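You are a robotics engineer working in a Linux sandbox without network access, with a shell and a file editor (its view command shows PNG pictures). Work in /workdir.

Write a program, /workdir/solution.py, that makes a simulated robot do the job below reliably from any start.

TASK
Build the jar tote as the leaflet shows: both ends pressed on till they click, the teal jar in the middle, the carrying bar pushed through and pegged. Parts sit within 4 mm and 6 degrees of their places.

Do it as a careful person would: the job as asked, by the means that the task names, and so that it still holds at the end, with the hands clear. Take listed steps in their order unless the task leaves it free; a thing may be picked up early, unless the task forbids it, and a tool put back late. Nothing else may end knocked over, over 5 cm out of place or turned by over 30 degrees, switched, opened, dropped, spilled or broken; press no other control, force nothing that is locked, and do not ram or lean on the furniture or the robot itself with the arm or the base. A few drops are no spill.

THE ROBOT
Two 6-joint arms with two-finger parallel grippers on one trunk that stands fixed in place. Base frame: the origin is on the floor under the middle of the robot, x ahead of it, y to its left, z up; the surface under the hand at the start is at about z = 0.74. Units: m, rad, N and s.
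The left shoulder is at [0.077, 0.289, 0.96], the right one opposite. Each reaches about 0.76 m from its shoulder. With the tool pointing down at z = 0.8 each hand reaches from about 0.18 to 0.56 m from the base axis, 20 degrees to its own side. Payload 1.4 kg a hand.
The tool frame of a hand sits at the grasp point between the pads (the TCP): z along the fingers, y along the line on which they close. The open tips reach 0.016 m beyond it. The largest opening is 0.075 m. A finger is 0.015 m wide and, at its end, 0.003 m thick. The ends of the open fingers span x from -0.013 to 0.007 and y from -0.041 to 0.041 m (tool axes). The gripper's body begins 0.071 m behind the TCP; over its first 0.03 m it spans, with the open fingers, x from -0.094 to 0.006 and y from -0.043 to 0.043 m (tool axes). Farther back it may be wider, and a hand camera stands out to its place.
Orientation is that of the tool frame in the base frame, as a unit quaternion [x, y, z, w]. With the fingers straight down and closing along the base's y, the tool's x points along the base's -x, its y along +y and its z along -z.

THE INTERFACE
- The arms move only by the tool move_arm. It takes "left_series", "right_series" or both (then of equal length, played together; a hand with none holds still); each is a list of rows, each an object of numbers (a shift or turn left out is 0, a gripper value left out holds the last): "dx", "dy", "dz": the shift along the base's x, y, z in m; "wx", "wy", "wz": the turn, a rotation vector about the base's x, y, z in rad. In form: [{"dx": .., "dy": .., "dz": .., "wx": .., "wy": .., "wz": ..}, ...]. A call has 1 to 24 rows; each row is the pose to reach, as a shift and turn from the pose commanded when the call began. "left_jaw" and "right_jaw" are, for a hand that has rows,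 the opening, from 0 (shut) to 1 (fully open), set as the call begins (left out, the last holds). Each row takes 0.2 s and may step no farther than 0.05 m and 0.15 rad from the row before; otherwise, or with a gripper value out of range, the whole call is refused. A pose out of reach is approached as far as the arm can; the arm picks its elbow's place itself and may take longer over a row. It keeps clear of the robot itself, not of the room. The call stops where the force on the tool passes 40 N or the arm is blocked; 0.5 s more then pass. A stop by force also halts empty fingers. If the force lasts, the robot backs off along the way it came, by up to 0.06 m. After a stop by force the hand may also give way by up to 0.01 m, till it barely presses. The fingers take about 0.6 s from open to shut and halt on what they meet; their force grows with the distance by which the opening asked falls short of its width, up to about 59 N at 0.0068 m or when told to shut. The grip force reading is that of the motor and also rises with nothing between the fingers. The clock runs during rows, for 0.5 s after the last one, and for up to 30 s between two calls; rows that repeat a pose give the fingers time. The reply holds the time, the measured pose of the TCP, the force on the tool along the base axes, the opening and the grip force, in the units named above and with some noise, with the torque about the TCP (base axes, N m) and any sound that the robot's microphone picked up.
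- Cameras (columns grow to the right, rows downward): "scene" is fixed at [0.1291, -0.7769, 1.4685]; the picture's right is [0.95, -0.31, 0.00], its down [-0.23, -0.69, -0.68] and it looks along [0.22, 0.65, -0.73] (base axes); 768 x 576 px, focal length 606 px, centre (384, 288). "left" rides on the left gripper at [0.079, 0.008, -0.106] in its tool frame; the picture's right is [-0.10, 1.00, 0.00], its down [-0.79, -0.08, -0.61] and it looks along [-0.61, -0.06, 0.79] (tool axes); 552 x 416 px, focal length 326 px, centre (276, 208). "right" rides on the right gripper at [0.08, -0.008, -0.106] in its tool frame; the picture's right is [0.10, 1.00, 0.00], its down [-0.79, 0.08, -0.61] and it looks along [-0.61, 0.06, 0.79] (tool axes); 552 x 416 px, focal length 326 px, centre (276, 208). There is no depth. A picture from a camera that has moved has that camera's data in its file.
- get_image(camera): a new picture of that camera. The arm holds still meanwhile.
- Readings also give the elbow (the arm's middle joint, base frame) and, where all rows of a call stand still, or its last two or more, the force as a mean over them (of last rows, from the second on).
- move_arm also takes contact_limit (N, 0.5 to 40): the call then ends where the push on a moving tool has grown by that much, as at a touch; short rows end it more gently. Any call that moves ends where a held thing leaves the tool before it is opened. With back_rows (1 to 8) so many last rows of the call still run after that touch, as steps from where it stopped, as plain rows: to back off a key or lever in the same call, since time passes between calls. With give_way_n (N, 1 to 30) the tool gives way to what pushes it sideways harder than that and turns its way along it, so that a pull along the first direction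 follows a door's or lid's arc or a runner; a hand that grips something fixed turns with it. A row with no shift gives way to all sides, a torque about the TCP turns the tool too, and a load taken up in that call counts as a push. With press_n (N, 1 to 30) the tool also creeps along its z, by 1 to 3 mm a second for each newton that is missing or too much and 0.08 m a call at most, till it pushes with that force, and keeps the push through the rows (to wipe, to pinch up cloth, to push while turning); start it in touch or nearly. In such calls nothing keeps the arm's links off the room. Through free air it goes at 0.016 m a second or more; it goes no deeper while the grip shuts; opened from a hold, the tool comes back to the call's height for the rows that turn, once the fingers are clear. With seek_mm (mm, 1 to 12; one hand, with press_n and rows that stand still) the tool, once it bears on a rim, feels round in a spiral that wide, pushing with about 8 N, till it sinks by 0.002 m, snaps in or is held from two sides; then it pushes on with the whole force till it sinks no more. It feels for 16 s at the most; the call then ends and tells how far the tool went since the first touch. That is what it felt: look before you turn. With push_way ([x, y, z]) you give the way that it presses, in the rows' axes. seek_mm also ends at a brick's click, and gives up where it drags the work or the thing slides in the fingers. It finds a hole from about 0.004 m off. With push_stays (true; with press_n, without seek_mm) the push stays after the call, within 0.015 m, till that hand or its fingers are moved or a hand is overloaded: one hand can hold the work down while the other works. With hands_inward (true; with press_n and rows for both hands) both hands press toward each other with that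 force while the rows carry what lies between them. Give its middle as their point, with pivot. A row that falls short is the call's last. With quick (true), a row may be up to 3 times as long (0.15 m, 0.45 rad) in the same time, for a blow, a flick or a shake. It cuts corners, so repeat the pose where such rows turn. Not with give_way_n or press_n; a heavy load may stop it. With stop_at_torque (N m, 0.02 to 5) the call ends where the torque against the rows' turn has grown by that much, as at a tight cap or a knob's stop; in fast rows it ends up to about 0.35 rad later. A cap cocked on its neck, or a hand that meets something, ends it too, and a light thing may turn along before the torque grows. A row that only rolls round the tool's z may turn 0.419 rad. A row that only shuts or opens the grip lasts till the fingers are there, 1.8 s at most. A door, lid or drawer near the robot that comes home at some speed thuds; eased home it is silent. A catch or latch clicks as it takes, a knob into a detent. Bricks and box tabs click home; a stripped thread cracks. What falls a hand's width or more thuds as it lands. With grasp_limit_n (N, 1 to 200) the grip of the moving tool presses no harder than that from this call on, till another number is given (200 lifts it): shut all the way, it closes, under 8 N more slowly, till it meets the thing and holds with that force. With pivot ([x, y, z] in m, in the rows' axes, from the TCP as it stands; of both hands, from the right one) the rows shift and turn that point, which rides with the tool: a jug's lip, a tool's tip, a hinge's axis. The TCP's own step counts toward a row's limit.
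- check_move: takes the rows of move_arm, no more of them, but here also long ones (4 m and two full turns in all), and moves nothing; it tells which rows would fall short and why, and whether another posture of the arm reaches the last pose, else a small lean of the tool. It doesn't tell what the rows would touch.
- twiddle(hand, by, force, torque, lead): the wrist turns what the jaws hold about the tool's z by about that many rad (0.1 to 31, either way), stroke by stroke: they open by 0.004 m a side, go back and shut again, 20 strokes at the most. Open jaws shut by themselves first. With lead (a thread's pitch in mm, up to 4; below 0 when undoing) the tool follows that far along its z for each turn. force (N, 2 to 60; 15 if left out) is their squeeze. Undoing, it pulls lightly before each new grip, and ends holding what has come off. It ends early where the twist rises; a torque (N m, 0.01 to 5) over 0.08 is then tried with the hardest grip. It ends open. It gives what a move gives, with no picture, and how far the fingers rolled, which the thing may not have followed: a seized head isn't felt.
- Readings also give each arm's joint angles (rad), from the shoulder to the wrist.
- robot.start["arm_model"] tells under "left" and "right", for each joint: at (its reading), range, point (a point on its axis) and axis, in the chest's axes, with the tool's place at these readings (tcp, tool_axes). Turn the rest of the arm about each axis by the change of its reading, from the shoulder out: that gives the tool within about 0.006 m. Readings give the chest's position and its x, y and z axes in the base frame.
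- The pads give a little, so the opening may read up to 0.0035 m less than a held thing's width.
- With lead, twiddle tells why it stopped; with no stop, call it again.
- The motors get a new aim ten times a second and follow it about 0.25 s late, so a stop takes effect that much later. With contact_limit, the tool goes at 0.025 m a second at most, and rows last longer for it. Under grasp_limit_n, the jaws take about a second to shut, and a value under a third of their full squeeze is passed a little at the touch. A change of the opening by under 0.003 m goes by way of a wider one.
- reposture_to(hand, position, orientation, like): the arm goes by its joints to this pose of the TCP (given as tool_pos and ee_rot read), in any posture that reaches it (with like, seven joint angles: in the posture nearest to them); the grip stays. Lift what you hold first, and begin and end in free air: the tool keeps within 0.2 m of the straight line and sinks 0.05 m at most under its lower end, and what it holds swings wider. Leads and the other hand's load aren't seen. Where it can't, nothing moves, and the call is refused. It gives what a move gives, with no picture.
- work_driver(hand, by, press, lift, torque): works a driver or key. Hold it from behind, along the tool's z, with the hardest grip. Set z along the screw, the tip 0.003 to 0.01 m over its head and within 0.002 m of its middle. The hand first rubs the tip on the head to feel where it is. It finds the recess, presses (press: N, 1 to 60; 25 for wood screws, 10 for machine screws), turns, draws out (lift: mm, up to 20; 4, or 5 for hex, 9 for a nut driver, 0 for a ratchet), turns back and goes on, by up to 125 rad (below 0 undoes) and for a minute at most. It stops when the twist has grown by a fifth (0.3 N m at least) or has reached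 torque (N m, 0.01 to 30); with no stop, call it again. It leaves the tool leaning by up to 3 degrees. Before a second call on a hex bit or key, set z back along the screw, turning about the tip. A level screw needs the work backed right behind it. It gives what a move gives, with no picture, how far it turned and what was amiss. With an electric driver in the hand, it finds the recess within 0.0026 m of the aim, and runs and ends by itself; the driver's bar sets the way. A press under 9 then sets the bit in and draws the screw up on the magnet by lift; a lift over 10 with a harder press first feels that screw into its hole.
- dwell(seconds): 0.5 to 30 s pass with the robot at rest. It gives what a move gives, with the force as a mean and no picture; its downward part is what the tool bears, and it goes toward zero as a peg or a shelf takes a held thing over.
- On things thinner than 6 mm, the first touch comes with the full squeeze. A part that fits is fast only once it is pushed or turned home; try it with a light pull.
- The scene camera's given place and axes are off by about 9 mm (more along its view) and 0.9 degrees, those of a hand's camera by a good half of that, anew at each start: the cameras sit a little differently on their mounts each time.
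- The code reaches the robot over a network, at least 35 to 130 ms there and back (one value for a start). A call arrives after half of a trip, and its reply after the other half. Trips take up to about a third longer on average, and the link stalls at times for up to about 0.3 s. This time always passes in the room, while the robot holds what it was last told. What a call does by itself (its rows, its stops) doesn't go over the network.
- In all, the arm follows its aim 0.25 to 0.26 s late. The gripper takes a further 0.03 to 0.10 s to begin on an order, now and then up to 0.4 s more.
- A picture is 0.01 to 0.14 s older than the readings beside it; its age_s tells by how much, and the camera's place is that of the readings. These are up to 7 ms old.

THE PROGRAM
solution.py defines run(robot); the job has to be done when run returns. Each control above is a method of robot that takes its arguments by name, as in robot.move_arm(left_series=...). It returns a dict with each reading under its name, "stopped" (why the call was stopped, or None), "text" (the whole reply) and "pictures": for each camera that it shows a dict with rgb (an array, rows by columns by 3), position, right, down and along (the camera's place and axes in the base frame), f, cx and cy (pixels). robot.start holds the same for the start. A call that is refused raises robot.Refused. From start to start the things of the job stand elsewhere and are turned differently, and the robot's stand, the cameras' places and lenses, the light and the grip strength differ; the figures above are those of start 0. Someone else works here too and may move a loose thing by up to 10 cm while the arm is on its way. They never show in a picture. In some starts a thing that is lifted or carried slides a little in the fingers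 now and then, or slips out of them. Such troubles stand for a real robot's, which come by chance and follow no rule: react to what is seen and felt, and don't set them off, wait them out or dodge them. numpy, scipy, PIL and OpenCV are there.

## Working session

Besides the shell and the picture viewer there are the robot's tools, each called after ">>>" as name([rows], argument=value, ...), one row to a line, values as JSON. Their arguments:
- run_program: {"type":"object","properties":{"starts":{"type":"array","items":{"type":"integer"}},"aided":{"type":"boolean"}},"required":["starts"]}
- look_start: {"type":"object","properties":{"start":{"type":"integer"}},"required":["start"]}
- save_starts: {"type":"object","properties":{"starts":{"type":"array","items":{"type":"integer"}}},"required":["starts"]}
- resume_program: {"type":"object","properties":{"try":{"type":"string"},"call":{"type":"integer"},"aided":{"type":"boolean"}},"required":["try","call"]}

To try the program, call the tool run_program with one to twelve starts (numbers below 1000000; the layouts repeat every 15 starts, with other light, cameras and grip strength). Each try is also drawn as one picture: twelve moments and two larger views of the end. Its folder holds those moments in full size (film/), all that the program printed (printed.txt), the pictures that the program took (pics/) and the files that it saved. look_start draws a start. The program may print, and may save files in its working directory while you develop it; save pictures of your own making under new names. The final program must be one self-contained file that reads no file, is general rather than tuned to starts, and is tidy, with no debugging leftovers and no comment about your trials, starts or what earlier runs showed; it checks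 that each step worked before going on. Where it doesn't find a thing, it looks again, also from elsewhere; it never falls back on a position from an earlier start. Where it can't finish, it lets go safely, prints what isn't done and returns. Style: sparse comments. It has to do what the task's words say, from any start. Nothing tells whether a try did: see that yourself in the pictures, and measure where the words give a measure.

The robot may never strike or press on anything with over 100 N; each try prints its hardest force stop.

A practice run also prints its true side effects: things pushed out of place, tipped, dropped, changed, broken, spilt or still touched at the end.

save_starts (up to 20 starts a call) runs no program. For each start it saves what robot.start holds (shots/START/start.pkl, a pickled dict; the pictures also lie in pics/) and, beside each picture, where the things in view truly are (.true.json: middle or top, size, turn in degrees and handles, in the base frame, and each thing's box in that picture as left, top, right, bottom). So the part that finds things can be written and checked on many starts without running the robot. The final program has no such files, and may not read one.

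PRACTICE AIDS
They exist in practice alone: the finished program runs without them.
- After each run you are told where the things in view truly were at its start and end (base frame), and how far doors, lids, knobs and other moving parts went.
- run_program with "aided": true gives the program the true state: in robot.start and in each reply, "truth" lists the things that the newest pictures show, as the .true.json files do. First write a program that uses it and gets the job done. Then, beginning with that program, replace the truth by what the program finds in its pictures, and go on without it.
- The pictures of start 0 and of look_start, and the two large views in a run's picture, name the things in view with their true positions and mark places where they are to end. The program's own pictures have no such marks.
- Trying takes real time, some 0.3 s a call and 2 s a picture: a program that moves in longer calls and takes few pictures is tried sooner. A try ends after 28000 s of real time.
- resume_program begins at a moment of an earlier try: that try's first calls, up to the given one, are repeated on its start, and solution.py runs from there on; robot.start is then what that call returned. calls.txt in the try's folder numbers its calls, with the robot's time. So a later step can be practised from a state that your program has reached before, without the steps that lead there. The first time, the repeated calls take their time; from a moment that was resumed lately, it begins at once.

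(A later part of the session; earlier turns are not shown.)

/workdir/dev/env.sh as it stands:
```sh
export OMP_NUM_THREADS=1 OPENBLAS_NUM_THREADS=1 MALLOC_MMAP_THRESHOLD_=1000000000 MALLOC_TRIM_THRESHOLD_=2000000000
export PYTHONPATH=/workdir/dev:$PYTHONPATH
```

```bash
cd /workdir; cat src/h_grasp.py src/j_job.py
```

```text
# ---------------------------------------------------------------- grasps, and the places where parts go

# The tool's pose in the thing's frame once it is held and as the fingers close, which may tip it.
Grasp = namedtuple("Grasp", "hold take width opening cost")
PAD = np.array([-1, 0, 8]) * MM
BACK, ABOVE = 0.025, 0.035


def pinch(point, across, along, lean, width, gap=8, cost=0.0, tip=0):
    along = rot(across * lean * DEG) @ along
    hold = pose(np.multiply(point, MM), np.c_[np.cross(across, along), across, along]) @ pose(-PAD)
    take = turned(hold, EX * tip * DEG, np.array([0, 0, 0.018]))
    take = take @ pose(-0.013 * abs(np.sin(tip * DEG)) * EZ)
    opening = min(width + 2 * gap + 14 * abs(np.sin(tip * DEG)), 74)
    return Grasp(hold, take, width * MM, opening * MM, cost + (lean / 60) ** 2 + abs(tip) / 15)


def blind(x, lean):
    """Whether the hand's camera sees neither shoulder of a slat held like this."""
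    return x > np.interp(lean, (-40, -10, 10, 30), (-10, -45, -45, -90))


def make_grasps():
    leans = range(-130, 131, 10)
    grasps = {"end": [pinch((0, 0, 163), EX, -EZ, lean, 16, cost=0.3) for lean in leans]
              + [pinch((0, 0, 146), EY, -EZ, lean, 44) for lean in leans],
              "slat": [pinch((x, 0, 14), EY, -EZ, lean, 12, cost=(x / 80) ** 2 + blind(x, lean), tip=tip)
                       for x in range(-90, 91, 15) for lean in range(-40, 41, 10) for tip in (0, -15, 15, -25, 25, -35, 35)]
              + [pinch((x, -4, 14), EZ, EY, lean, 28, cost=1 + (x / 60) ** 2) for x in range(-90, 91, 30)
                 for lean in (-30, 0, 30)],
              "bar": [pinch((x, 0, 2), EY, -EZ, lean, 16) for x in range(-120, 121, 15) for lean in range(-45, 46, 15)]
              + [pinch((x, -3, 0), EZ, EY, lean, 16, cost=1) for x in range(-120, 121, 30) for lean in (-30, 0, 30)],
              "jar": [pinch((0, 0, 56), EY, -EZ, lean, 42.4) for lean in leans]
              + [pinch((0, 0, 30), EY, -EZ, lean, 50, cost=1) for lean in leans],
              "peg": [pinch((0, 0, 45), EY, -EZ, lean, 14) for lean in leans]}
    for kind, choice in grasps.items():
        bodies = [(grasp, hand_balls(round(grasp.width / MM))[:-FINGER_BALLS]) for grasp in choice]
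        grasps[kind] = [grasp for grasp, balls in bodies
                        if (SHAPES[kind].distance(carry(grasp.hold, balls[:, :3])) > balls[:, 3] + 0.003).all()]
    grasps["teal jar"] = grasps["jar"]
    return grasps


GRASPS = make_grasps()
# The turns that leave a thing as it was.
ALIKE = {kind: np.array([flat(0, 0, 0, yaw * DEG) for yaw in range(0, 360, 15)]) for kind in ROUND}
ALIKE["end"] = ALIKE["jar"][::12]
for name in ("slat", "bar"):
    ALIKE[name] = np.array([turned(np.eye(4), np.pi * axis, SHAPES[name].middle) for axis in (0 * EX, EX, EY, EZ)])


def straightening(kind, T):
    """Of the turns that leave a thing as it was, the one that best undoes the turn of the pose T."""
    return ALIKE[kind][np.einsum("ab,nba->n", T[:3, :3], ALIKE[kind][:, :3, :3]).argmax()]


class Site:
    """Where a part goes in its base, and how it gets there against the way.

    It arrives at hover, is lined up at ready till its key points are within play, and goes in by stages.
    It must be held within a span of its length. Snug tells how closely its seat, the goal in the floor, fixes it.
    """

    def __init__(self, name, kind, base, place, keys, play, hover, ready, stages, snug, way=EZ, span=(-150, 150)):
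        self.name, self.kind, self.base, self.place, self.goal, self.way = name, kind, base, place, place, way
        self.keys, self.play, self.span = np.array(keys) * MM, play * MM, np.array(span) * MM
        self.ready, self.stages, self.snug = ready, stages, snug
        self.hover = self.backed(hover * MM)

    def pose(self):
        return self.base.pose() @ self.place

    def backed(self, by):
        return shifted(self.ready, by * self.way)

    def miss(self, thing, step):
        """How far each key point of a thing is from where a step has it, along the site's axes."""
        return carry(inv(self.pose()) @ thing.pose(), self.keys) - carry(step, self.keys)

    def offset(self, thing):
        """The shift of a seated part's middle from its goal, and its turn."""
        middle = pose(thing.shape.middle)
        offset = gap(self.goal @ middle, thing.place @ straightening(self.kind, inv(self.goal) @ thing.place) @ middle)
        return offset * (1, 1, 1, 1, 1, self.kind not in ROUND)

    def holds(self, thing, within=3.5 * MM):
        offset = self.offset(thing)
        return norm(offset[:3]) < within and norm(offset[3:]) < 5 * DEG


def at(x=0.0, y=0.0, z=0.0):
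    return pose(np.array([x, y, z]) * MM)


def end_site(floor, side):
    return Site("end", "end", floor, at(115 * side, 0, 12), [(0, -20, 0), (0, 20, 0)], 1, 23, at(z=15), [[at(z=6)]],
                doubt(0.1, 0.05))


def slat_site(floor, side, level):
    """One tenon dips in, the shoulder is drawn against that end, and then the other tenon follows.

    Both come in over the ends' sloping flanks, which lead them into the slots.
    """
    mouth = 58 - 28 * level

    def slant(shift, low, high):
        first, second = (np.array([x, -side * np.interp(z, (-7, -2), (0, 2)), mouth + z]) for x, z in ((107, low), (-107, high)))
        along = unit(first - second)
        across = unit(np.cross(EZ, along))
        return pose(((first + second) / 2 + shift * EX) * MM, np.c_[along, across, np.cross(along, across)])

    stages = [[slant(-3, -2, 14), slant(-3, -9, 9)],
              [slant(3.5, -9, 9), slant(3.5, -9, 2), slant(3, -9, -2), slant(1.5, -13, -13)],
              [at(z=mouth - 18), at(z=-1)]]
    return Site(("lower slat", "upper slat")[level], "slat", floor, at(0, 43.1 * side, 26 + 28 * level),
                [(107, 0, 0), (-107, 0, 0)], 1.6, 15, slant(-3, 5, 20), stages, doubt((0.8, 0.4, 0.15), (1, 0.05, 0.15)))


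def jar_site(floor, side):
    kind = "jar" if side else "teal jar"
    return Site(kind, kind, floor, at(68 * side, 0, 12), [(0, 0, 0)], 2, 68, at(z=11), [[at(z=-1)]],
                doubt((1, 1, 0.15), (0.2, 0.2, 90)))


def circling(first, last, radii, count):
    """Steps from one point to another that wind round the way between them, and end on it."""
    across = np.linalg.svd(np.subtract([last], first))[2][1:]
    turns = 1.1 * np.arange(count)
    rings = np.linspace(*radii, count)[:, None] * np.c_[np.cos(turns), np.sin(turns)] @ across
    return [at(*point) for point in np.linspace(first, last, count) + rings] + [at(*last)]


def bar_site(floor, turn, leg):
    """Through the first end till the bar balances in it, on through the second end, and to the middle if need be.

    The second end rocks back at a touch, and drops over the tip when the circling bar finds its hole.
    """
    place, tip, snug = flat(0, 0, 0.1581, turn), [(147, 0, 0)], doubt((30, 0.6, 0.7), (0.7, 0.15, 0.25))
    if leg == 0:
        return Site("bar's first end", "bar", floor, place @ at(-115), tip, 0.6, 22, at(-159),
                    [[at(-148)], [at(-85)], [at()]], doubt((30, 0.6, 0.7), (0.7, 9, 9)), -EX, (-80, -20))
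    if leg == 1:
        stages = [circling((-34, 0, 0), (-33, 0, 0), (0.5, 2.2), 14), circling((-12, 0, 0), (0, 0, 0), (1.2, 1), 14)]
        return Site("bar", "bar", floor, place, tip, 1, 71, at(-44), stages, snug, -EX, (50, 95))
    return Site("bar", "bar", floor, place, tip, 2, 9, at(-2), [[at()]], snug, -EX, (-70, 70))


def peg_site(bar, side):
    stages = [circling((0, 0, 20), (0, 0, 14), (1.2, 1.2), 12), [at(z=0.5)]]
    site = Site("peg", "peg", bar, at(133.1 * side * np.sign(bar.place[0, 0]), 0, -14), [(0, 0, 0)], 0.8, 19,
                at(z=25), stages, doubt((30, 0.8, 0.5), (2, 2, 90)))
    site.goal = at(133.1 * side, 0, 143.5)
    return site


def strain(world, arm, tools, opening, moves, skip, load):
    """The cost of each tool pose with its moves, back and by a shift: small with room to spare, else infinite."""
    poses = np.repeat(tools[:, None], len(moves), 1)
    poses[..., :3, 3] += moves[:, 1:] - moves[:, :1] * tools[:, None, :3, 2]
    q = arm.solve(poses)
    room = arm.room(q).min(1)
    able = np.nonzero(room > 0.03)[0]
    costs, other = np.full(len(tools), np.inf), world.other(arm)
    for some in np.array_split(able, len(able) // 200 + 1):
        if len(some):
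            spare = world.clearance(arm, q[some].reshape(-1, 6), opening, skip, moved={other: other.rest})
            spare = spare.reshape(len(some), -1).min(1)
            if load is not None:
                links = arm.balls(q[some, -2], opening)[:, :ARM_BALLS]
                spare = np.minimum(spare, (norm(links[:, :, None, :3] - load) - links[..., 3:]).min((1, 2)) - 0.008)
            tight = 4 * (1 - np.minimum(spare / 0.01, 1)) ** 2 + 2 * (1 - np.minimum(room[some] / 0.25, 1)) ** 2
            costs[some] = np.where(spare > 0.0015, tight, np.inf)
    return costs


def strains(world, arm, frames, tools, openings, moves, skip, load=None):
    """Costs by tool pose, given in a thing's frame, and by frame."""
    costs = np.zeros((len(tools), len(frames)))
    for opening in np.unique(openings):
        some, back = np.unique(tools[openings == opening], axis=0, return_inverse=True)
        found = strain(world, arm, (frames @ some[:, None]).reshape(-1, 4, 4), opening, moves, skip, load)
        costs[openings == opening] = found.reshape(len(some), -1)[back.ravel()]
    return costs


def taking(world, arm, thing, grasps):
    moves = np.array([(0, 0, 0, 0), (BACK, 0, 0, 0), (BACK, 0, 0, ABOVE), (0, 0, 0, 0.045)])
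    return strains(world, arm, thing.pose() @ ALIKE[thing.kind], np.array([grasp.take for grasp in grasps]),
                   np.array([grasp.opening for grasp in grasps]), moves, [thing])


def leaving(world, arm, site, holds, widths, skip=()):
    T, last = site.pose(), site.stages[-1][-1]
    shifts = np.linspace(last[:3, 3], site.hover[:3, 3], 4) @ T[:3, :3].T
    shifts = np.r_[shifts, shifts[:1] + ABOVE * EZ]
    load = carry(T @ site.hover, SHAPES[site.kind].probes)
    costs = strains(world, arm, T @ ALIKE[site.kind], holds, widths + 0.006, np.c_[np.zeros(5), shifts], skip, load)
    tools = ALIKE[site.kind] @ holds[:, None]
    spots = (tools[..., :3, :3] @ PAD + tools[..., :3, 3])[..., 0]
    if site.kind == "bar":
        costs += 1.5 * (tools[..., 0, 0] < 0.5) + (site.span[1] - spots) / 0.05
    return np.where((spots > site.span[0]) & (spots < site.span[1]), costs, np.inf)
# ---------------------------------------------------------------- the job

class Job:
    def __init__(self, robot):
        self.world = World(robot)
        self.scout, self.fitter = Scout(self.world), Fitter(self.world)
        self.setbacks = self.tries_held = 0

    def steps(self):
        """The leaflet's steps from where the bar has got to; of the sites in one step any may come first."""
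        world = self.world
        floor, = world.all("floor")
        left = np.sign(floor.place[1, 0])
        steps = [[end_site(floor, side)] for side in (-left, left)]
        steps += [[slat_site(floor, side, level) for side in (-1, 1)] for level in (0, 1)]
        steps += [[jar_site(floor, side)] for side in (left, 0, -left)]
        bar, = [bar for bar in world.all("bar") if bar.site] or [None]
        pegs = [peg for peg in world.all("peg") if peg.site]
        if bar is None:
            return steps + [[bar_site(floor, turn, 0) for turn in (0, np.pi)]]
        if bar.site.name != "bar":
            return steps + [[bar_site(floor, yaw_of(bar.site.place[:3, 0]), 1)]]
        if bar.parent is not floor or not bar.site.holds(bar, (3.5 if pegs[1:] else 2.5) * MM):
            return steps + [[bar_site(floor, np.pi * any(peg.place[0, 3] > 0 for peg in pegs), 2)]]
        return steps + [[peg_site(bar, side)] for side in (left, -left)]

    def open_steps(self):
        goals = np.array([part.site.goal[:3, 3] for part in self.world.things if part.site and part.kind != "bar"] + [EZ])
        steps = [[site for site in step if norm(goals - site.goal[:3, 3]).min() > MM] for step in self.steps()]
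        return [step for step in steps if step]

    def options(self, site, things):
        """The cheapest way for each hand to bring each of the things to a site; setbacks vary the choice."""
        world, grasps, found = self.world, GRASPS[site.kind], []
        own = np.array([grasp.cost for grasp in grasps]) + world.rng.uniform(0, self.setbacks, len(grasps))
        for arm in world.arms:
            put = leaving(world, arm, site, np.array([grasp.hold for grasp in grasps]),
                          np.array([grasp.width for grasp in grasps]), [thing for thing in things if thing.parent])
            for thing in things:
                if thing.site:
                    thing.place = thing.place @ straightening(site.kind, inv(site.pose()) @ thing.pose())
                costs = own[:, None] + taking(world, arm, thing, grasps) + (put if thing.site else put.min(1, keepdims=True))
                best, turn = np.unravel_index(costs.argmin(), costs.shape)
                found.append((costs.min(), site, arm, thing, grasps[best], ALIKE[site.kind][turn]))
        return found

    def fetch(self, sites):
        """Takes a part for one of the sites in hand, first of all one that lies loose in the tote."""
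        kind = sites[0].kind
        things = [thing for thing in self.world.all(kind) if thing.site is None or kind == "bar"]
        if not things:
            self.scout.search(self.world.arms[1], 3)
            raise Trouble(f"no {kind} was in sight")
        things = [thing for thing in things if thing.parent] or things
        cost, site, arm, thing, grasp, turn = min((each for site in sites for each in self.options(site, things)),
                                                  key=lambda each: each[0])
        trace('plan', site.name, cost, arm.hand, carry(grasp.hold, PAD) / MM, grasp.hold[:3, 2], 'tip', norm(gap(grasp.hold, grasp.take)[3:]) / DEG)
        if np.isinf(cost):
            raise Trouble(f"no hand can bring the {kind}")
        thing.place = thing.place @ turn
        self.tries_held = 0
        self.fitter.pick(arm, thing, grasp)
        trace('hold', gap(inv(grasp.hold), thing.place))
        return arm, site

    def fill(self, sites):
        arm, = [arm for arm in self.world.arms if arm.held] or [None]
        if arm is None:
            arm, site = self.fetch(sites)
        elif arm.held.site is None and (self.tries_held > 1 or arm.held.kind != sites[0].kind):
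            return self.fitter.set_down(arm)
        else:
            site = min(sites, key=lambda site: leaving(self.world, arm, site, inv(arm.held.place)[None],
                                                       np.array([arm.opening]), [arm.held]).min())
        self.tries_held += 1
        Insertion(self.fitter, arm, site).run()
        self.setbacks = 0

    def take_stock(self):
        """Looks for what has left a hand or its place."""
        world = self.world
        lost = [thing for thing in world.things if thing.parent is None and thing.misses > 1]
        for arm in world.arms:
            if arm.held and arm.opening < 0.004:
                lost.append(arm.held)
                arm.held = None
        for thing in lost:
            side = thing.middle()[1] < 0
            trace('lost', thing.kind, thing.middle())
            world.lose(thing)
        if lost or not world.all("floor"):
            self.scout.search(world.arms[int(side) if lost else 1], 2)
        if not world.all("floor"):
            raise Trouble("the floor is not in sight")

    def inspect(self):
        """Looks the finished tote over from both sides."""
        world = self.world
        for arm in world.arms:
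            world.park(world.other(arm))
            self.fitter.examine(arm, *world.all("bar"), *world.all("end"), *world.all("peg"))
        trace('final', *[part.site.offset(part) for part in world.things if part.site])

    def advance(self):
        """Does the next thing that is to be done; True once nothing is left."""
        self.take_stock()
        steps = self.open_steps()
        if steps:
            self.fill(steps[0])
            return False
        self.inspect()
        return not self.open_steps()

    def prepare(self):
        for arm in self.world.arms:
            self.world.see_fingers(arm, View(self.world.robot.start["pictures"][arm.hand], arm.camera.table))
        self.scout.survey()
        if self.scout.lacking():
            self.scout.search(self.world.arms[1], 2)

    def withdraw(self, arm):
        if arm.held and arm.held.site:
            insertion = Insertion(self.fitter, arm, arm.held.site)
            self.fitter.glide(arm, insertion.tool(np.eye(4)), 0.005, free=False)
            insertion.let_go()
        elif arm.held:
            self.fitter.set_down(arm)
        self.world.park(arm)

    def undone(self):
        if not self.world.all("floor"):
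            return ["floor"]
        names = [site.name for step in self.open_steps() for site in step[:2 if step[0].kind == "slat" else 1]]
        names += ["peg"] * 2 * any("bar" in name for name in names)
        return names + [part.site.name for part in self.world.things
                        if part.site and part.kind != "bar" and not part.site.holds(part, 4 * MM)]
```

```bash
cd /workdir; cat src/i_skill.py dev/x_main.py dev/harness.py
```

```text
# ---------------------------------------------------------------- taking and fitting

def unsure(spread, points, way):
    """The largest standard deviation that a spread of twists gives any of the points; along the way it counts less."""
    levers = (np.eye(3) - 0.7 * np.outer(way, way)) @ np.array([np.c_[np.eye(3), -skew(point)] for point in points])
    return np.sqrt(np.linalg.eigvalsh(levers @ spread @ levers.transpose(0, 2, 1)).max())


class Fitter:
    def __init__(self, world):
        self.world = world

    def glide(self, arm, goal, pace=0.012, **options):
        arm.drive(arm.straight(arm.pose(), goal, pace), **options)

    def settle(self, arm, goal, within=0.001):
        for _ in range(3):
            if norm(gap(arm.pose(), goal)[:3]) > within:
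                self.glide(arm, goal)

    def confirm(self, arm, thing):
        before = inv(arm.pose()) @ thing.pose()
        if thing not in self.world.look(arm.camera, thing):
            thing.misses += 2
            raise Trouble(f"the {thing.kind} is not where it was")
        change = gap(before, inv(arm.pose()) @ thing.pose())
        trace('confirm', change)
        if norm(carry(before, thing.shape.middle) - carry(inv(arm.pose()), thing.middle())) > 0.01:
            raise Trouble(f"the {thing.kind} has shifted")

    def clasp(self, arm, thing, grasp):
        world = self.world

        def tool(back=0.0, above=0.0):
            return shifted(thing.pose() @ grasp.take @ pose(-back * EZ), above * EZ)

        world.park(world.other(arm))
        world.go(arm, arm.solve(tool(BACK, ABOVE)), jaw=grasp.opening)
        self.confirm(arm, thing)
        self.glide(arm, tool(BACK))
        self.confirm(arm, thing)
        self.glide(arm, tool(), 0.006)
        self.settle(arm, tool(), 0.0015)
        trace('at grasp', gap(tool(), arm.pose()))
        arm.grip(0)
        trace('width', arm.opening)
        if abs(arm.opening + 0.001 - grasp.width) > 0.004:
            arm.grip(grasp.opening)
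            self.glide(arm, tool(BACK))
            raise Trouble(f"the fingers missed the {thing.kind}")

    def pick(self, arm, thing, grasp):
        lift = 0.045 if thing.parent is None else 0.07
        self.clasp(arm, thing, grasp)
        self.seize(arm, thing, grasp)
        if thing.site is None:
            self.glide(arm, shifted(arm.pose(), lift * EZ), 0.008, free=False)
        self.world.look(arm.camera, thing)

    def seize(self, arm, thing, grasp):
        """The fingers have shut on a thing, which centres and squares it between them."""
        belief = self.world.belief
        belief.attach(thing, arm)
        arm.held = thing
        pinched = carry(grasp.hold, PAD)
        expected = inv(grasp.hold)
        tipped = norm(gap(grasp.hold, grasp.take)[3:]) > 0
        if tipped:
            thing.place = expected
        frame = np.linalg.solve(thing.sway(), adjoint(arm.pose() @ pose(PAD)))
        belief.loosen(thing.slot, frame * doubt((0.5, 3, 4 if tipped else 0.5), (4, 0.7, 4)))
        there = adjoint(pose(-PAD))
        information = there.T @ np.diag(np.array([0, 1, 0, 1, 0, 1]) / doubt(0.25, 0.5) ** 2) @ there
        belief.learn(thing, arm, expected, information)

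    def release(self, arm, base):
        """Lets go, opening as wide as there is room for, and lifts the hand clear."""
        world, thing = self.world, arm.held
        path = arm.straight(arm.pose(), shifted(arm.pose(), ABOVE * EZ), 0.006)
        room = world.clearance(arm, path, arm.opening + 0.016, [thing]).min()
        arm.grip(arm.opening + np.clip(2 * room + 0.012, 0.007, 0.016))
        arm.held = None
        world.belief.attach(thing, base)
        world.belief.loosen(thing.slot, doubt(1, 1))
        self.glide(arm, shifted(arm.pose(), ABOVE * EZ), 0.006)

    def set_down(self, arm):
        """Lays the thing in a hand on a free spot of the table."""
        world, thing, count = self.world, arm.held, 1500
        rests, rng = RESTS[thing.kind][::-1 if thing.kind in HOLDERS else 1], world.rng
        ways = rng.integers(len(rests), size=count)
        spots = rng.uniform((0.24, -0.42, TABLE + 0.003, -np.pi), (0.56, 0.38, TABLE + 0.003, np.pi), (count, 4))
        places = np.array([flat(*spot) @ rests[way] for spot, way in zip(spots, ways)])
        tools = places @ rng.choice(ALIKE[thing.kind], count) @ inv(thing.place)
        moves = np.array([(0, 0, 0, 0), (0, 0, 0, ABOVE)])
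        costs = strain(world, arm, tools, arm.opening + 0.016, moves, [], None) + 6 * ways + 10 * abs(spots[:, 1])
        for best in np.argsort(costs)[:np.isfinite(costs).sum()]:
            q = arm.solve(shifted(tools[best], 0.015 * EZ))
            if world.clearance(arm, q[None], arm.opening, load=thing, moved={world.other(arm): world.other(arm).rest}) > 0.017:
                world.park(world.other(arm))
                world.go(arm, arm.solve(shifted(tools[best], ABOVE * EZ)))
                self.glide(arm, tools[best], 0.006, free=False)
                return self.release(arm, None)
        raise Trouble(f"no free spot for the {thing.kind}")

    def telling(self, camera, eye, thing, apart):
        """The information on a thing's twist about the base origin that a picture from eye would give."""
        shape, T, blockers = self.world.stage(thing, eye, self.world.robot_parts(camera, eye), apart)
        outline = camera.lens.outline(shape, T, blockers)
        if outline.rim.sum() < 20:
            return np.zeros((6, 6))
        slopes = camera.lens.slopes(outline, T) @ adjoint(inv(eye))
        return slopes.T * camera.lens.trust(outline, T) @ slopes

    def watch(self, watcher, thing, base, points, way, sweep):
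        """Takes a free hand's camera to where it best tells how a thing lies to a base, clear of the other's sweep."""
        world, rng = self.world, self.world.rng
        arm, count = world.other(watcher), 3000
        turn, rise, far, roll = rng.uniform((-np.pi, 0.1, 0.11, -2.5), (np.pi, 1.2, 0.33, 2.5), (count, 4)).T
        targets = rng.dirichlet(np.ones(len(points)), count) @ points
        eyes = targets + far[:, None] * np.c_[np.cos(turn) * np.cos(rise), np.sin(turn) * np.cos(rise), np.sin(rise)]
        q = watcher.solve(world.aimed(watcher, eyes, targets + rng.normal(size=(count, 3)) * 0.12 * far[:, None], roll))
        q = q[watcher.room(q) > 0.08][:400]
        for joints in sweep:
            if len(q):
                q = q[world.clearance(watcher, q, watcher.opening, lofty=True, moved={arm: joints}) > 0.018]
        H = world.belief.sway(thing) - world.belief.sway(base)
        around = adjoint(pose(points.mean(0)))
        spread = H @ world.belief.P @ H.T + (around * doubt(0.6, 0.2) ** 2) @ around.T
        loose = np.linalg.inv((around * doubt(3, 0.5) ** 2) @ around.T)
        scores = []
        for T in watcher.tool(q[:50]):
            held, fixed = (self.telling(watcher.camera, T @ watcher.camera.place, each, [thing]) for each in (thing, base))
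            between = held @ np.linalg.solve(held + fixed + loose, fixed + loose)
            scores.append(unsure(np.linalg.solve(np.eye(6) + spread @ between, spread), points, way))
        trace('watch', len(q), np.sort(scores)[:4] / MM)
        for best in np.argsort(scores)[:3]:
            if world.route(watcher, q[best], watcher.opening) is not None:
                world.go(watcher, q[best])
                return watcher.camera
        return None

    def examine(self, watcher, part, *others):
        """Looks at a part of the tote, and at others that show, from where it is best seen."""
        floor, = self.world.all("floor")
        points = carry(part.pose(), part.shape.probes[:2])
        self.watch(watcher, part, floor, points, 0 * EZ, [self.world.other(watcher).joints()])
        return part in self.world.look(watcher.camera, part, floor, *others)


class Insertion:
    """Takes the thing in a hand to its site and into it."""

    def __init__(self, fitter, arm, site):
        self.fitter, self.world, self.arm, self.site, self.thing = fitter, fitter.world, arm, site, arm.held
        if self.thing.site is None:
            costs = leaving(self.world, arm, site, inv(self.thing.place)[None], np.array([arm.opening]))[0]
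            if np.isinf(costs.min()):
                raise Trouble(f"the {self.thing.kind} lies badly in the hand")
            turn = inv(ALIKE[site.kind][costs.argmin()])
        else:
            turn = straightening(site.kind, inv(site.pose()) @ self.thing.pose())
        self.thing.place = self.thing.place @ turn
        self.planned, self.watcher, self.seen = inv(self.thing.place), None, set()
        self.floor, = self.world.all("floor")
        self.gates = self.world.all("end") if site.kind == "bar" else []

    def tool(self, step):
        """Where the tool must be for the thing to be at a step of its way in."""
        spin = yaw_of((self.planned @ self.thing.place)[:3, 0]) if self.thing.kind in ROUND else 0
        return self.site.pose() @ step @ flat(0, 0, 0, spin) @ inv(self.thing.place)

    def aside(self):
        return norm(np.cross(self.site.miss(self.thing, self.site.ready), self.site.way)).max()

    def lag(self, step):
        return (self.site.miss(self.thing, step) @ self.site.way).max()

    def doubt(self):
        base = self.site.base
        keys = carry(inv(base.pose()) @ self.thing.pose(), self.site.keys)
        return unsure(self.world.belief.spread(self.thing, base), keys, self.site.place[:3, :3] @ self.site.way)

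    def rocked(self):
        """How far, at its hole, an end leans at the most."""
        return max((0.146 * abs(end.place[0, 2]) for end in self.gates), default=0)

    def tell(self, word, step):
        trace('  ', word, (self.site.miss(self.thing, step) / MM).round(1).tolist(), 'tilt', (rotvec((inv(self.site.pose() @ step) @ self.thing.pose())[:3, :3]) / DEG).round(1),
              'sd %.2f' % (self.doubt() / MM), [round(e.place[0, 2] * 146, 1) for e in self.gates] or '', 'F', np.round(self.arm.reply[self.arm.hand + '_force'], 1))

    def look(self, camera=None):
        camera = camera or self.watcher or self.arm.camera
        self.seen.update(self.world.look(camera, self.thing, self.site.base, *self.gates))

    def run(self):
        arm, site, glide = self.arm, self.site, self.fitter.glide
        if self.thing.site is None:
            self.world.go(arm, arm.solve(self.tool(site.hover)))
        self.look(arm.camera)
        self.tell('hover', site.hover)
        self.check()
        glide(arm, self.tool(site.backed(0.009)))
        for attempt in range(6):
            self.look()
            self.post_watcher(attempt)
            self.tell('high', site.backed(0.009))
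            self.line_up()
            if self.enter():
                return self.let_go()
            glide(arm, self.tool(site.backed(0.009)), 0.004, free=False)
            self.unsettle()
            self.look(arm.camera)
        raise Trouble(f"the {site.name} does not go in")

    def check(self):
        for thing in (self.thing, self.site.base):
            if thing.misses > 1:
                raise Trouble(f"the {thing.kind} is not where it was")

    def post_watcher(self, failures):
        """While it is unsure how the thing lies to its site, the other hand looks from new sides."""
        site, last = self.site, self.site.stages[-1][-1]
        for views in range(3):
            unseen = any(thing.misses or thing not in self.seen for thing in (self.thing, site.base))
            if unseen or self.doubt() > 0.85 * site.play * (1 + views / 5) or (failures % 2 and not views):
                sweep = self.arm.solve(np.array([self.tool(site.hover), self.tool(last), shifted(self.tool(last), ABOVE * EZ)]))
                self.watcher = self.fitter.watch(self.world.other(self.arm), self.thing, site.base, carry(site.pose() @ site.ready, site.keys),
                                                 site.pose()[:3, :3] @ site.way, sweep) or self.watcher
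                self.look()
                self.tell('view', site.backed(0.009))
        self.check()

    def line_up(self):
        arm, site = self.arm, self.site
        for stroke in range(6):
            if stroke:
                self.fitter.glide(arm, self.tool(site.backed(0.005)), 0.004)
            self.fitter.glide(arm, self.tool(site.ready), 0.003)
            self.tell('near', site.ready)
            if self.aside() < site.play * (1 + stroke / 4):
                self.look()
                self.tell('seen', site.ready)
                if self.aside() < site.play * (1 + stroke / 4):
                    return

    def enter(self):
        """Feeds the thing in, stage by stage; False if it is held up on the way."""
        arm, last = self.arm, self.site.ready
        arm.heard = ""
        for stage in self.site.stages:
            steps, last = [last] + stage, stage[-1]
            path = [arm.straight(self.tool(a), self.tool(b), max(0.002, norm(gap(a, b)[:3]) / 10)) for a, b in zip(steps, stage)]
            arm.drive(np.concatenate(path), free=False)
            self.tell('in', last)
            if self.site.kind == "end":
                return self.press()
            self.unsettle(gap(steps[0], last)[:3])
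            self.look()
            self.tell('seen', last)
            if self.lag(last) > 0.0042 or self.rocked() > 0.0045 or self.site.base.misses or self.thing.misses:
                return False
        return True

    def press(self):
        goal = self.tool(np.eye(4))
        point, last = carry(goal, PAD), 0
        for force in (4, 8, 12, 16):
            pushes = np.outer(np.linspace(last, force, 4)[1:], np.r_[-EZ, np.cross(point, -EZ)])
            self.arm.drive(np.repeat(self.arm.solve(goal)[None], 3, 0), pushes, free=False)
            self.tell('press %d' % force, np.eye(4))
            last = force
            if "snap" in self.arm.heard:
                return True
        return False

    def unsettle(self, stroke=np.zeros(3)):
        """A touch may have shifted the floor, mostly along the stroke, and the bar that lies loose in it."""
        along = self.site.pose()[:3, :3] @ stroke * (1, 1, 0)
        along = np.r_[unit(along) * min(0.4 * norm(along), 0.004), 0, 0, 0]
        self.world.belief.loosen(self.floor.slot, np.c_[np.diag(doubt((1, 1, 0), (0, 0, 0.4))), along])
        for end in self.gates:
            self.world.belief.loosen(end.slot, self.world.slack(end) / 4)
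        if self.site.base is not self.floor:
            self.world.belief.loosen(self.site.base.slot, doubt((1.5, 0.4, 0.2), (0.5, 0.05, 0.1)))

    def let_go(self):
        """Leaves the part in its seat, and sees that it stays there."""
        world, arm, thing = self.world, self.arm, self.thing
        self.fitter.glide(arm, arm.pose(), free=False)
        self.fitter.release(arm, self.floor)
        world.seat(thing, self.site)
        self.unsettle()
        self.seen.clear()
        for camera in filter(None, (arm.camera, self.watcher)):
            self.look(camera)
        for watcher in (arm, world.other(arm)):
            if thing.misses or thing not in self.seen:
                self.seen.add(self.fitter.examine(watcher, thing, *self.gates) and thing)
        trace('left', self.site.offset(thing), thing.misses, thing in self.seen)
        if thing.misses > 1:
            world.forget(thing)
            raise Trouble(f"the {thing.kind} did not stay in its place")
        if thing.kind != "bar" and not self.site.holds(thing):
            thing.site = None
            raise Trouble(f"the {thing.kind} does not sit well")
import sys; sys.path.insert(0,'/workdir/dev')
from harness import *
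import resource,traceback
def run(robot):
    bot,J=begin(robot)
    if J is None:
        J=Job(bot); J.prepare(); w=J.world; say('lacking',J.scout.lacking(),w.wall,w.leaflet); checkpoint(J,w)
    w=J.world; troubles=0
    for n in range(30):
        try:
            if J.advance(): break
        except Trouble as e:
            say('TROUBLE',e); J.setbacks+=1; troubles+=1
            if troubles>=LIMIT: break
        except Exception: say('CRASH',traceback.format_exc()); break
        checkpoint(J,w,n)
    for arm in w.arms:
        try: J.withdraw(arm)
        except Trouble as e: say('TROUBLE',e)
    say('UNDONE',J.undone(),'troubles',troubles,'MB',resource.getrusage(0).ru_maxrss//1000)
LIMIT=5
"development wrapper: counts calls, logs looks, writes checkpoints"
import core,pickle,time,os,numpy as np
from core import *
np.set_printoptions(precision=2,suppress=True,linewidth=200)
U6=np.repeat([MM,DEG],3)
class Bot:
    def __init__(s,r): s.r=r; s.start=r.start; s.Refused=r.Refused; s.n=0; s.last=r.start; s.t=r.start.get('time',0)
    def __getstate__(s): return dict(n=s.n)
    def __setstate__(s,d): s.__dict__.update(d)
    def __getattr__(s,name):
        if name.startswith('_'): raise AttributeError(name)
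        def call(**a):
            r=getattr(s.r,name)(**a); s.n+=1; s.last=r; s.t=r.get('time',s.t)
            if name!='get_image':
                extra=[l for l in r.get('text','').split('\n') if l.split(':')[0] not in r and l.strip() and 'joints allow' not in l]
                new={k:r[k] for k in r if not k.startswith(('left','right','chest')) and k not in ('time','stopped','text','truth','pictures')}
                if r.get('stopped') or extra or new: say('   >>',name,r.get('stopped'),new,extra)
            return r
        return call
B=None; LOG=None
def say(*a):
    out=[]
    for x in a:
        if isinstance(x,np.ndarray) and x.shape==(6,): x=np.round(x/U6,1)
        if isinstance(x,float): x='%.4g'%x
        out.append(str(x))
    print('[%d t%.0f c%.0f]'%(B.n,B.t,time.process_time()),*out,flush=True)
    with open('live.txt','a') as f: print('[%d t%.0f c%.0f]'%(B.n,B.t,time.process_time()),*out,file=f)
core.trace=say
_check=World.check
def check(w,view,camera,things,focus=()):
    e0=inv(camera.pose()); before={t:e0@t.pose() for t in w.things}; m={t:t.misses for t in w.things}
    seen=_check(w,view,camera,things,focus); e=camera.pose()
    p=B.last['pictures'][camera.name]
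    pickle.dump(dict(n=B.n,cam=camera.name,jpg=cv2.imencode('.png',p['rgb'],[cv2.IMWRITE_PNG_COMPRESSION,1])[1],f=p['f'],cx=p['cx'],cy=p['cy'],eye=e,truth=B.last.get('truth'),
        things=[(t.kind,before.get(t),inv(e)@t.pose(),'+' if t in seen else '-' if t.misses>m[t] else '?' if t in things else ' ',t in focus) for t in w.things],
        arms=[(a.opening,inv(e)@a.pose()) for a in w.arms],balls=w.robot_parts(camera,e)[1]),LOG); LOG.flush()
    if focus and len(focus)<5: say('look',camera.name,' '.join(t.kind[:3]+('+' if t in seen else '-' if t.misses>m[t] else '?')+'*'*(t in focus)+('%.2f/%.1f/%d'%t.score if getattr(t,'score',None) else '') for t in things if t in focus or getattr(t,'score',None)))
    for t in things: t.score=None
    return seen
World.check=check
_drive=Arm.drive
def drive(a,path,push=None,free=True,jaw=None):
    r0=a.read.copy(); aim0=a.aim.copy(); q0=a.joints().copy(); tr=a.trail.copy(); ok=_drive(a,path,push,free,jaw)
    with open('drives.pkl','ab') as f: pickle.dump(dict(n=B.n,h=a.hand,q0=q0,r0=r0,aim0=aim0,path=path,push=push,free=free,ok=ok,aim=a.aim,read=a.read,q=a.joints(),held=a.held and a.held.kind,trail=tr,F=a.reply[a.hand+'_force']),f)
    return ok
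Arm.drive=drive
def begin(robot):
    "returns the saved state when resumed"
    global B,LOG
    LOG=open('looks.pkl','wb')
    if robot.start.get('time',1)>0:
        bot,state=pickle.load(open(open('/workdir/dev/resume.txt').read().strip(),'rb')); n=bot.n; bot.__init__(robot); bot.n=n; B=bot
        return B,state
    B=Bot(robot); return B,None
class P(pickle.Pickler):
    def reducer_override(s,o):
        if isinstance(o,Shape):
            for k,v in SHAPES.items():
                if v is o: return shape_of,(k,)
        return NotImplemented
def shape_of(k): return SHAPES[k]
def checkpoint(state,w,label=''):
    for a in w.arms: a.reply={k:v for k,v in a.reply.items() if k!='pictures'}
    with open('ck%d.pkl'%B.n,'wb') as f: P(f).dump((B,state))
    say('== checkpoint',label)
```

```bash
cd /workdir; . dev/env.sh; cat dev/drv.py; cat dev/looks.py; grep -n "" runs/023_start8/live.txt | awk -F'[[ ]' '{ if ($2>=335 && $2<=375) print }' | cut -c1-220; sed -n 345,365p runs/023_start8/calls.txt | cut -c1-200
```

```text
from dv import *
import sys
def drives(run):
    f=open(f'/workdir/runs/{run}/drives.pkl','rb'); D=[]
    while True:
        try: D.append(pickle.load(f))
        except Exception: return D
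if __name__=='__main__':
  for d in drives(sys.argv[1]):
    if int(sys.argv[2])<=d['n']<=int(sys.argv[3]):
        print(d['n'],d['h'][0],len(d['path']),'q',d['q'],'step',np.round((d['path'][-1]-d['q0'])*1e3).astype(int),'miss',np.round((d['path'][-1]-d['q'])*1e3).astype(int),'aim-read',np.round((d['aim']-d['read'])*1e3).astype(int),'tr',np.round(d['trail'].T*1e3).astype(int).tolist(),d['F'])
"looks.py run size n1 n2 ... : overlays of logged looks; n:x,y,half crops"
from dv import *
import sys,glob
def load_looks(run):
    f=open(f'/workdir/runs/{run}/looks.pkl','rb'); L={}
    while True:
        try: r=pickle.load(f); L[r['n']]=r
        except Exception: return L
def pic(r): return dict(rgb=cv2.imdecode(r['jpg'],1),f=r['f'],cx=r['cx'],cy=r['cy'])
def blockers(r,i): return ([(SHAPES[t[0]],t[2],.0007) for j,t in enumerate(r['things']) if j!=i]+[(s,T,.001) for o,T in r['arms'] for s in (fingers(round(o/MM)),PALM)],r['balls'])
def render(r,s=2,plain=False,before=False):
    p=pic(r); v=Lens(p); col={'+':(0,255,255),'-':(0,0,255),'?':(255,0,255),' ':(255,255,0)}
    items=[] if plain else [(SHAPES[t[0]],t[1] if before else t[2],blockers(r,i),col[t[3]]) for i,t in enumerate(r['things'])]
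    return draw(p['rgb'],v,items,s,r['cam']!='scene')
if __name__=='__main__':
    L=load_looks(sys.argv[1]); size=int(sys.argv[2]); ims=[]
    for a in sys.argv[3:] or [str(n) for n in L]:
        plain='p' in a; before='b' in a; a=a.replace('p','').replace('b',''); n=int(a.split(':')[0]); r=L[n]
        if ':' in a:
            x,y,h=map(float,a.split(':')[1].split(',')); s=max(2,int(size/(2*h*552))); im=render(r,s,plain,before); H,W=im.shape[:2]
            im=cv2.getRectSubPix(im,(int(2*h*W),int(1.5*h*W)),(x*W,y*H))
        else: im=render(r,1 if size<500 else 2,plain,before)
        im=cv2.resize(im,(size,size*3//4),interpolation=cv2.INTER_AREA).copy(); cv2.putText(im,f"{n} {r['cam']}",(4,14),0,.45,(0,255,255),1); ims.append(im)
    k=max(1,min(len(ims),1700//size))
    while len(ims)%k: ims.append(ims[0]*0)
    cv2.imwrite('/workdir/dev/m1.png',np.vstack([np.hstack(ims[i:i+k]) for i in range(0,len(ims),k)]))
302:[335 t648 c83] look left flo+0.85/0.4/412 bar+*0.85/0.8/116
303:[335 t648 c83] hold [-0.4  1.3 -0.8  0.2 -0.3 -0.8]
304:[336 t648 c84] look left flo+*0.86/0.4/404 bar+*0.86/0.7/117 end?* end?*
305:[336 t648 c84]    hover [[-2.7, -0.4, -2.1]] tilt [ 0.8  0.7 -0.3] sd 0.72 [np.float64(0.3), np.float64(-0.3)] F [-2.2  2.4  1.4]
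306:[338 t652 c84] look left flo+*0.88/0.4/353 bar+*0.89/0.7/117 end?* end+*0.93/0.8/118
307:[338 t652 c84]    high [[-0.5, -1.0, -2.2]] tilt [ 0.4  0.5 -0.6] sd 0.70 [np.float64(0.3), np.float64(-0.0)] F [ 0.5 -2.2 -1.9]
308:[339 t655 c84]    near [[-0.2, 0.1, -1.0]] tilt [ 0.3  0.4 -0. ] sd 0.75 [np.float64(0.3), np.float64(-0.0)] F [ 0.7 -1.5 -2.8]
309:[340 t655 c85] look left flo+*0.87/0.5/328 bar+*0.89/0.7/97 end?* end+*0.88/0.8/137
310:[340 t655 c85]    seen [[-0.4, 0.1, -1.1]] tilt [ 0.5  0.2 -0.1] sd 0.65 [np.float64(0.4), np.float64(0.1)] F [ 0.7 -1.5 -2.8]
311:[342 t658 c85]    near [[-0.7, -0.0, 0.8]] tilt [-0.  -0.  -0.1] sd 0.71 [np.float64(0.4), np.float64(0.1)] F [ 0.7 -1.6 -1.3]
312:[343 t658 c85] look left flo+*0.88/0.5/325 bar+*0.88/0.7/99 end?* end+*0.87/0.8/136
313:[343 t658 c85]    seen [[-1.0, -0.3, 0.1]] tilt [ 0.1 -0.1 -0.3] sd 0.62 [np.float64(0.4), np.float64(0.2)] F [ 0.7 -1.6 -1.3]
314:[345 t667 c85]    in [[-0.2, -0.2, -0.4]] tilt [-0.1  0.1 -0.2] sd 0.71 [np.float64(0.4), np.float64(0.2)] F [ 0.1 -0.2 -0.7]
315:[346 t667 c86] look left flo+*0.87/0.5/322 bar+*0.86/0.7/67 end?* end+*0.82/0.8/269
316:[346 t667 c86]    seen [[-0.3, -0.3, -0.4]] tilt [-0.   0.1 -0.1] sd 0.61 [np.float64(0.4), np.float64(0.3)] F [ 0.1 -0.2 -0.7]
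317:[349 t679 c86]    in [[-1.5, -0.4, 1.6]] tilt [-0.2  0.3 -0.1] sd 0.78 [np.float64(0.4), np.float64(0.3)] F [-0.4 -0.5  0.6]
318:[350 t679 c86] look left flo+*0.89/0.5/171 bar+*0.83/0.7/78 sta+0.95/0.9/55 end?* end+*0.92/0.9/228
319:[350 t679 c86]    seen [[-1.6, -0.8, 0.5]] tilt [ 0.  -0.1 -0.5] sd 0.59 [np.float64(0.4), np.float64(0.4)] F [-0.4 -0.5  0.6]
320:[354 t684 c87] look left flo+*0.88/0.4/169 bar+*0.87/0.7/125 sta+0.98/1.0/59 end?* end+*0.88/0.9/215
321:[354 t684 c87] left [ 1.5 -0.2  1.  -0.4  0.3  0. ] 0 True
322:[354 t684 c87] == checkpoint 10
323:[354 t684 c87] plan peg 1.446 right [ 0.  0. 45.] [ 0.64  0.   -0.77] tip 0
324:[360 t702 c89] look right flo-0.17/0.3/556 peg+*0.84/0.4/81
325:[360 t702 c89] confirm [-0.3  1.1  1.2  0.1 -0.1  0.3]
326:[362 t706 c89] look right flo-0.13/0.2/445 peg+*0.84/0.3/87
327:[362 t706 c89] confirm [ 0.1  1.6  0.7 -0.1 -0.1  0.2]
328:[363 t710 c89] at grasp [-0.9  0.2  0.1  0.3  0.4  0.3]
329:[364 t711 c89] width 0.0123
330:[366 t714 c90] look right flo-0.15/0.2/578 peg-*0.81/0.2/66
331:[366 t714 c90] hold [ 0.2  0.   0.3 -0.  -0.2  0. ]
332:[370 t726 c91] look right flo?0.17/0.1/64 bar?* peg+*0.94/0.4/66
333:[370 t726 c91]    hover [[3.4, -0.3, -0.5]] tilt [ 0.2  0.2 -0.1] sd 1.39  F [-2.7 -2.3 -1.4]
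334:[372 t729 c91] look right flo?0.12/0.1/77 bar?* peg+*0.93/0.4/66
335:[372 t729 c92] watch 111 [0.52 0.55 0.61 0.62]
336:[375 t735 c93] look left flo-0.19/0.2/517 bar?*0.38/0.3/58 peg+*0.85/0.7/67
337:[375 t735 c93]    view [[0.9, -1.1, 1.4]] tilt [ 0.2 -0.  -0.3] sd 0.93  F [3.8 2.8 0. ]
338:[375 t735 c93] watch 108 [0.49 0.57 0.6  0.61]
345 667.1 s move_arm
346 667.2 s get_image
347 672.5 s move_arm
348 677.0 s move_arm
349 678.8 s move_arm
350 678.9 s get_image
351 680.2 s move_arm
352 682.0 s move_arm
353 684.5 s move_arm
354 684.6 s get_image
355 690.5 s move_arm
356 695.1 s move_arm
357 696.3 s move_arm
358 701.0 s move_arm
359 702.5 s move_arm
360 702.6 s get_image
361 705.9 s move_arm
362 706.0 s get_image
363 709.5 s move_arm
364 711.2 s move_arm
365 714.4 s move_arm
```

```bash
cd /workdir; ls runs/023_start8; tail -30 runs/023_start8/printed.txt | cut -c1-250; df -h /workdir | tail -1; du -sh runs
```

```text
calls.txt
ck118.pkl
ck149.pkl
ck177.pkl
ck202.pkl
ck233.pkl
ck261.pkl
ck27.pkl
ck287.pkl
ck325.pkl
ck354.pkl
ck399.pkl
ck431.pkl
ck467.pkl
ck504.pkl
ck57.pkl
ck85.pkl
drives.pkl
film
film.png
live.txt
looks.pkl
pics
printed.txt
solution.py
[480 t950 c118] hold [-0.1  0.4  2.3 -0.2 -0.6  0.3]
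[483 t958 c118] look right flo+0.90/0.8/218 bar+*0.93/0.8/41 peg+*0.93/0.5/77
[483 t958 c118]    hover [[-0.6, -1.2, 4.2]] tilt [ 0.3 -0.1 -0.7] sd 0.45  F [0.9 0.2 1.9]
[485 t960 c119] look right flo+0.91/0.7/207 bar+*0.96/0.7/50 peg+*0.94/0.5/76
[485 t960 c119]    high [[0.2, 1.0, 1.2]] tilt [ 0.6 -0.5 -0.3] sd 0.41  F [1.3 0.4 1.5]
[486 t963 c119]    near [[0.3, 1.3, -0.1]] tilt [0.5 0.  0.1] sd 0.54  F [0.6 0.3 1.9]
[488 t966 c119]    near [[-0.2, 0.2, 1.1]] tilt [ 0.   0.1 -0. ] sd 0.66  F [ 1.2 -0.5  1.1]
[489 t966 c119] look right flo+0.91/0.7/203 bar+*0.95/0.6/64 peg+*0.92/0.5/77
[489 t966 c119]    seen [[-1.1, 0.3, 1.8]] tilt [ 0.2 -0.1 -0.1] sd 0.38  F [ 1.2 -0.5  1.1]
[491 t969 c119]    near [[-0.7, 0.3, 0.3]] tilt [0.1 0.1 0.2] sd 0.57  F [-0.6 -0.6  0.8]
[492 t969 c119] look right flo+0.88/0.7/221 bar+*0.94/0.6/65 peg+*0.92/0.5/77
[492 t969 c119]    seen [[-1.9, 0.2, 1.5]] tilt [0.1 0.1 0.1] sd 0.36  F [-0.6 -0.6  0.8]
[494 t973 c119]    near [[-0.3, 0.3, 0.3]] tilt [ 0.1  0.2 -0.3] sd 0.53  F [-0.3  0.3  1.9]
[495 t973 c120] look right flo+0.89/0.7/198 bar+*0.96/0.7/61 peg+*0.94/0.5/77
[495 t973 c120]    seen [[-0.6, 1.2, 1.1]] tilt [ 0.   0.2 -0.6] sd 0.35  F [-0.3  0.3  1.9]
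[497 t980 c120]    in [[-0.6, 0.7, -0.3]] tilt [ 0.2  0.2 -0.1] sd 0.52  F [ 0.7  0.8 -0.1]
[498 t980 c120] look right flo+0.87/0.6/208 bar+*0.92/0.7/61 peg+*0.95/0.5/62
[498 t980 c120]    seen [[-3.1, 0.1, 0.8]] tilt [ 0.4  0.3 -0.2] sd 0.61  F [ 0.7  0.8 -0.1]
[499 t983 c120]    in [[-1.8, -1.7, 0.5]] tilt [-0.1  0.2  0.1] sd 0.73  F [-0.4  0.2  1.6]
[500 t983 c120] look right flo+0.92/0.7/214 bar+*0.92/0.5/58 peg+*0.89/0.4/42
[500 t983 c120]    seen [[-2.4, 0.2, 1.6]] tilt [ 0.   0.1 -0.4] sd 0.72  F [-0.4  0.2  1.6]
[504 t989 c121] look right flo+0.91/0.7/224 bar+*0.97/0.8/59 peg+*0.96/0.8/55
[504 t989 c121] left [-0.4  1.1 -1.1 -0.  -0.4 -0. ] 0 True
[504 t989 c121] == checkpoint 14
[506 t996 c122] watch 301 [0.75 0.81 0.85 0.87]
[509 t1004 c123]    wide peg 0.27 99 -> 0.94 99 [-1.9  0.3  1.6 -0.2 -0.5  1.1]
[511 t1012 c124] watch 280 [0.67 0.68 0.74 0.81]
[514 t1019 c125]    wide bar 0.79 243 -> 0.89 241 [ 0.1 -0.5  0.2 -0.3 -0.  -0.1]
[514 t1019 c125] final [-0.4  0.   0.   0.3 -0.   0.1] [ 0.5  0.9 -0.7 -0.2  0.2 -0. ] [ 1.7  0.4 -0.1 -0.1 -0.2  0. ] [ 0.5  0.1  0.1 -0.   0.2 -0.1] [ 0.3  0.  -0.  -0.1  0.2  0. ] [ 0.3  0.1  0.  -0.   0.   0. ] [ 0.3  0.2  0.1  0.   0.  -0. ] [-0
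[516 t1026 c125] UNDONE [] troubles 1 MB 162
/dev/vda        252G  3.9G   78G   5% /
2.0G	runs
```

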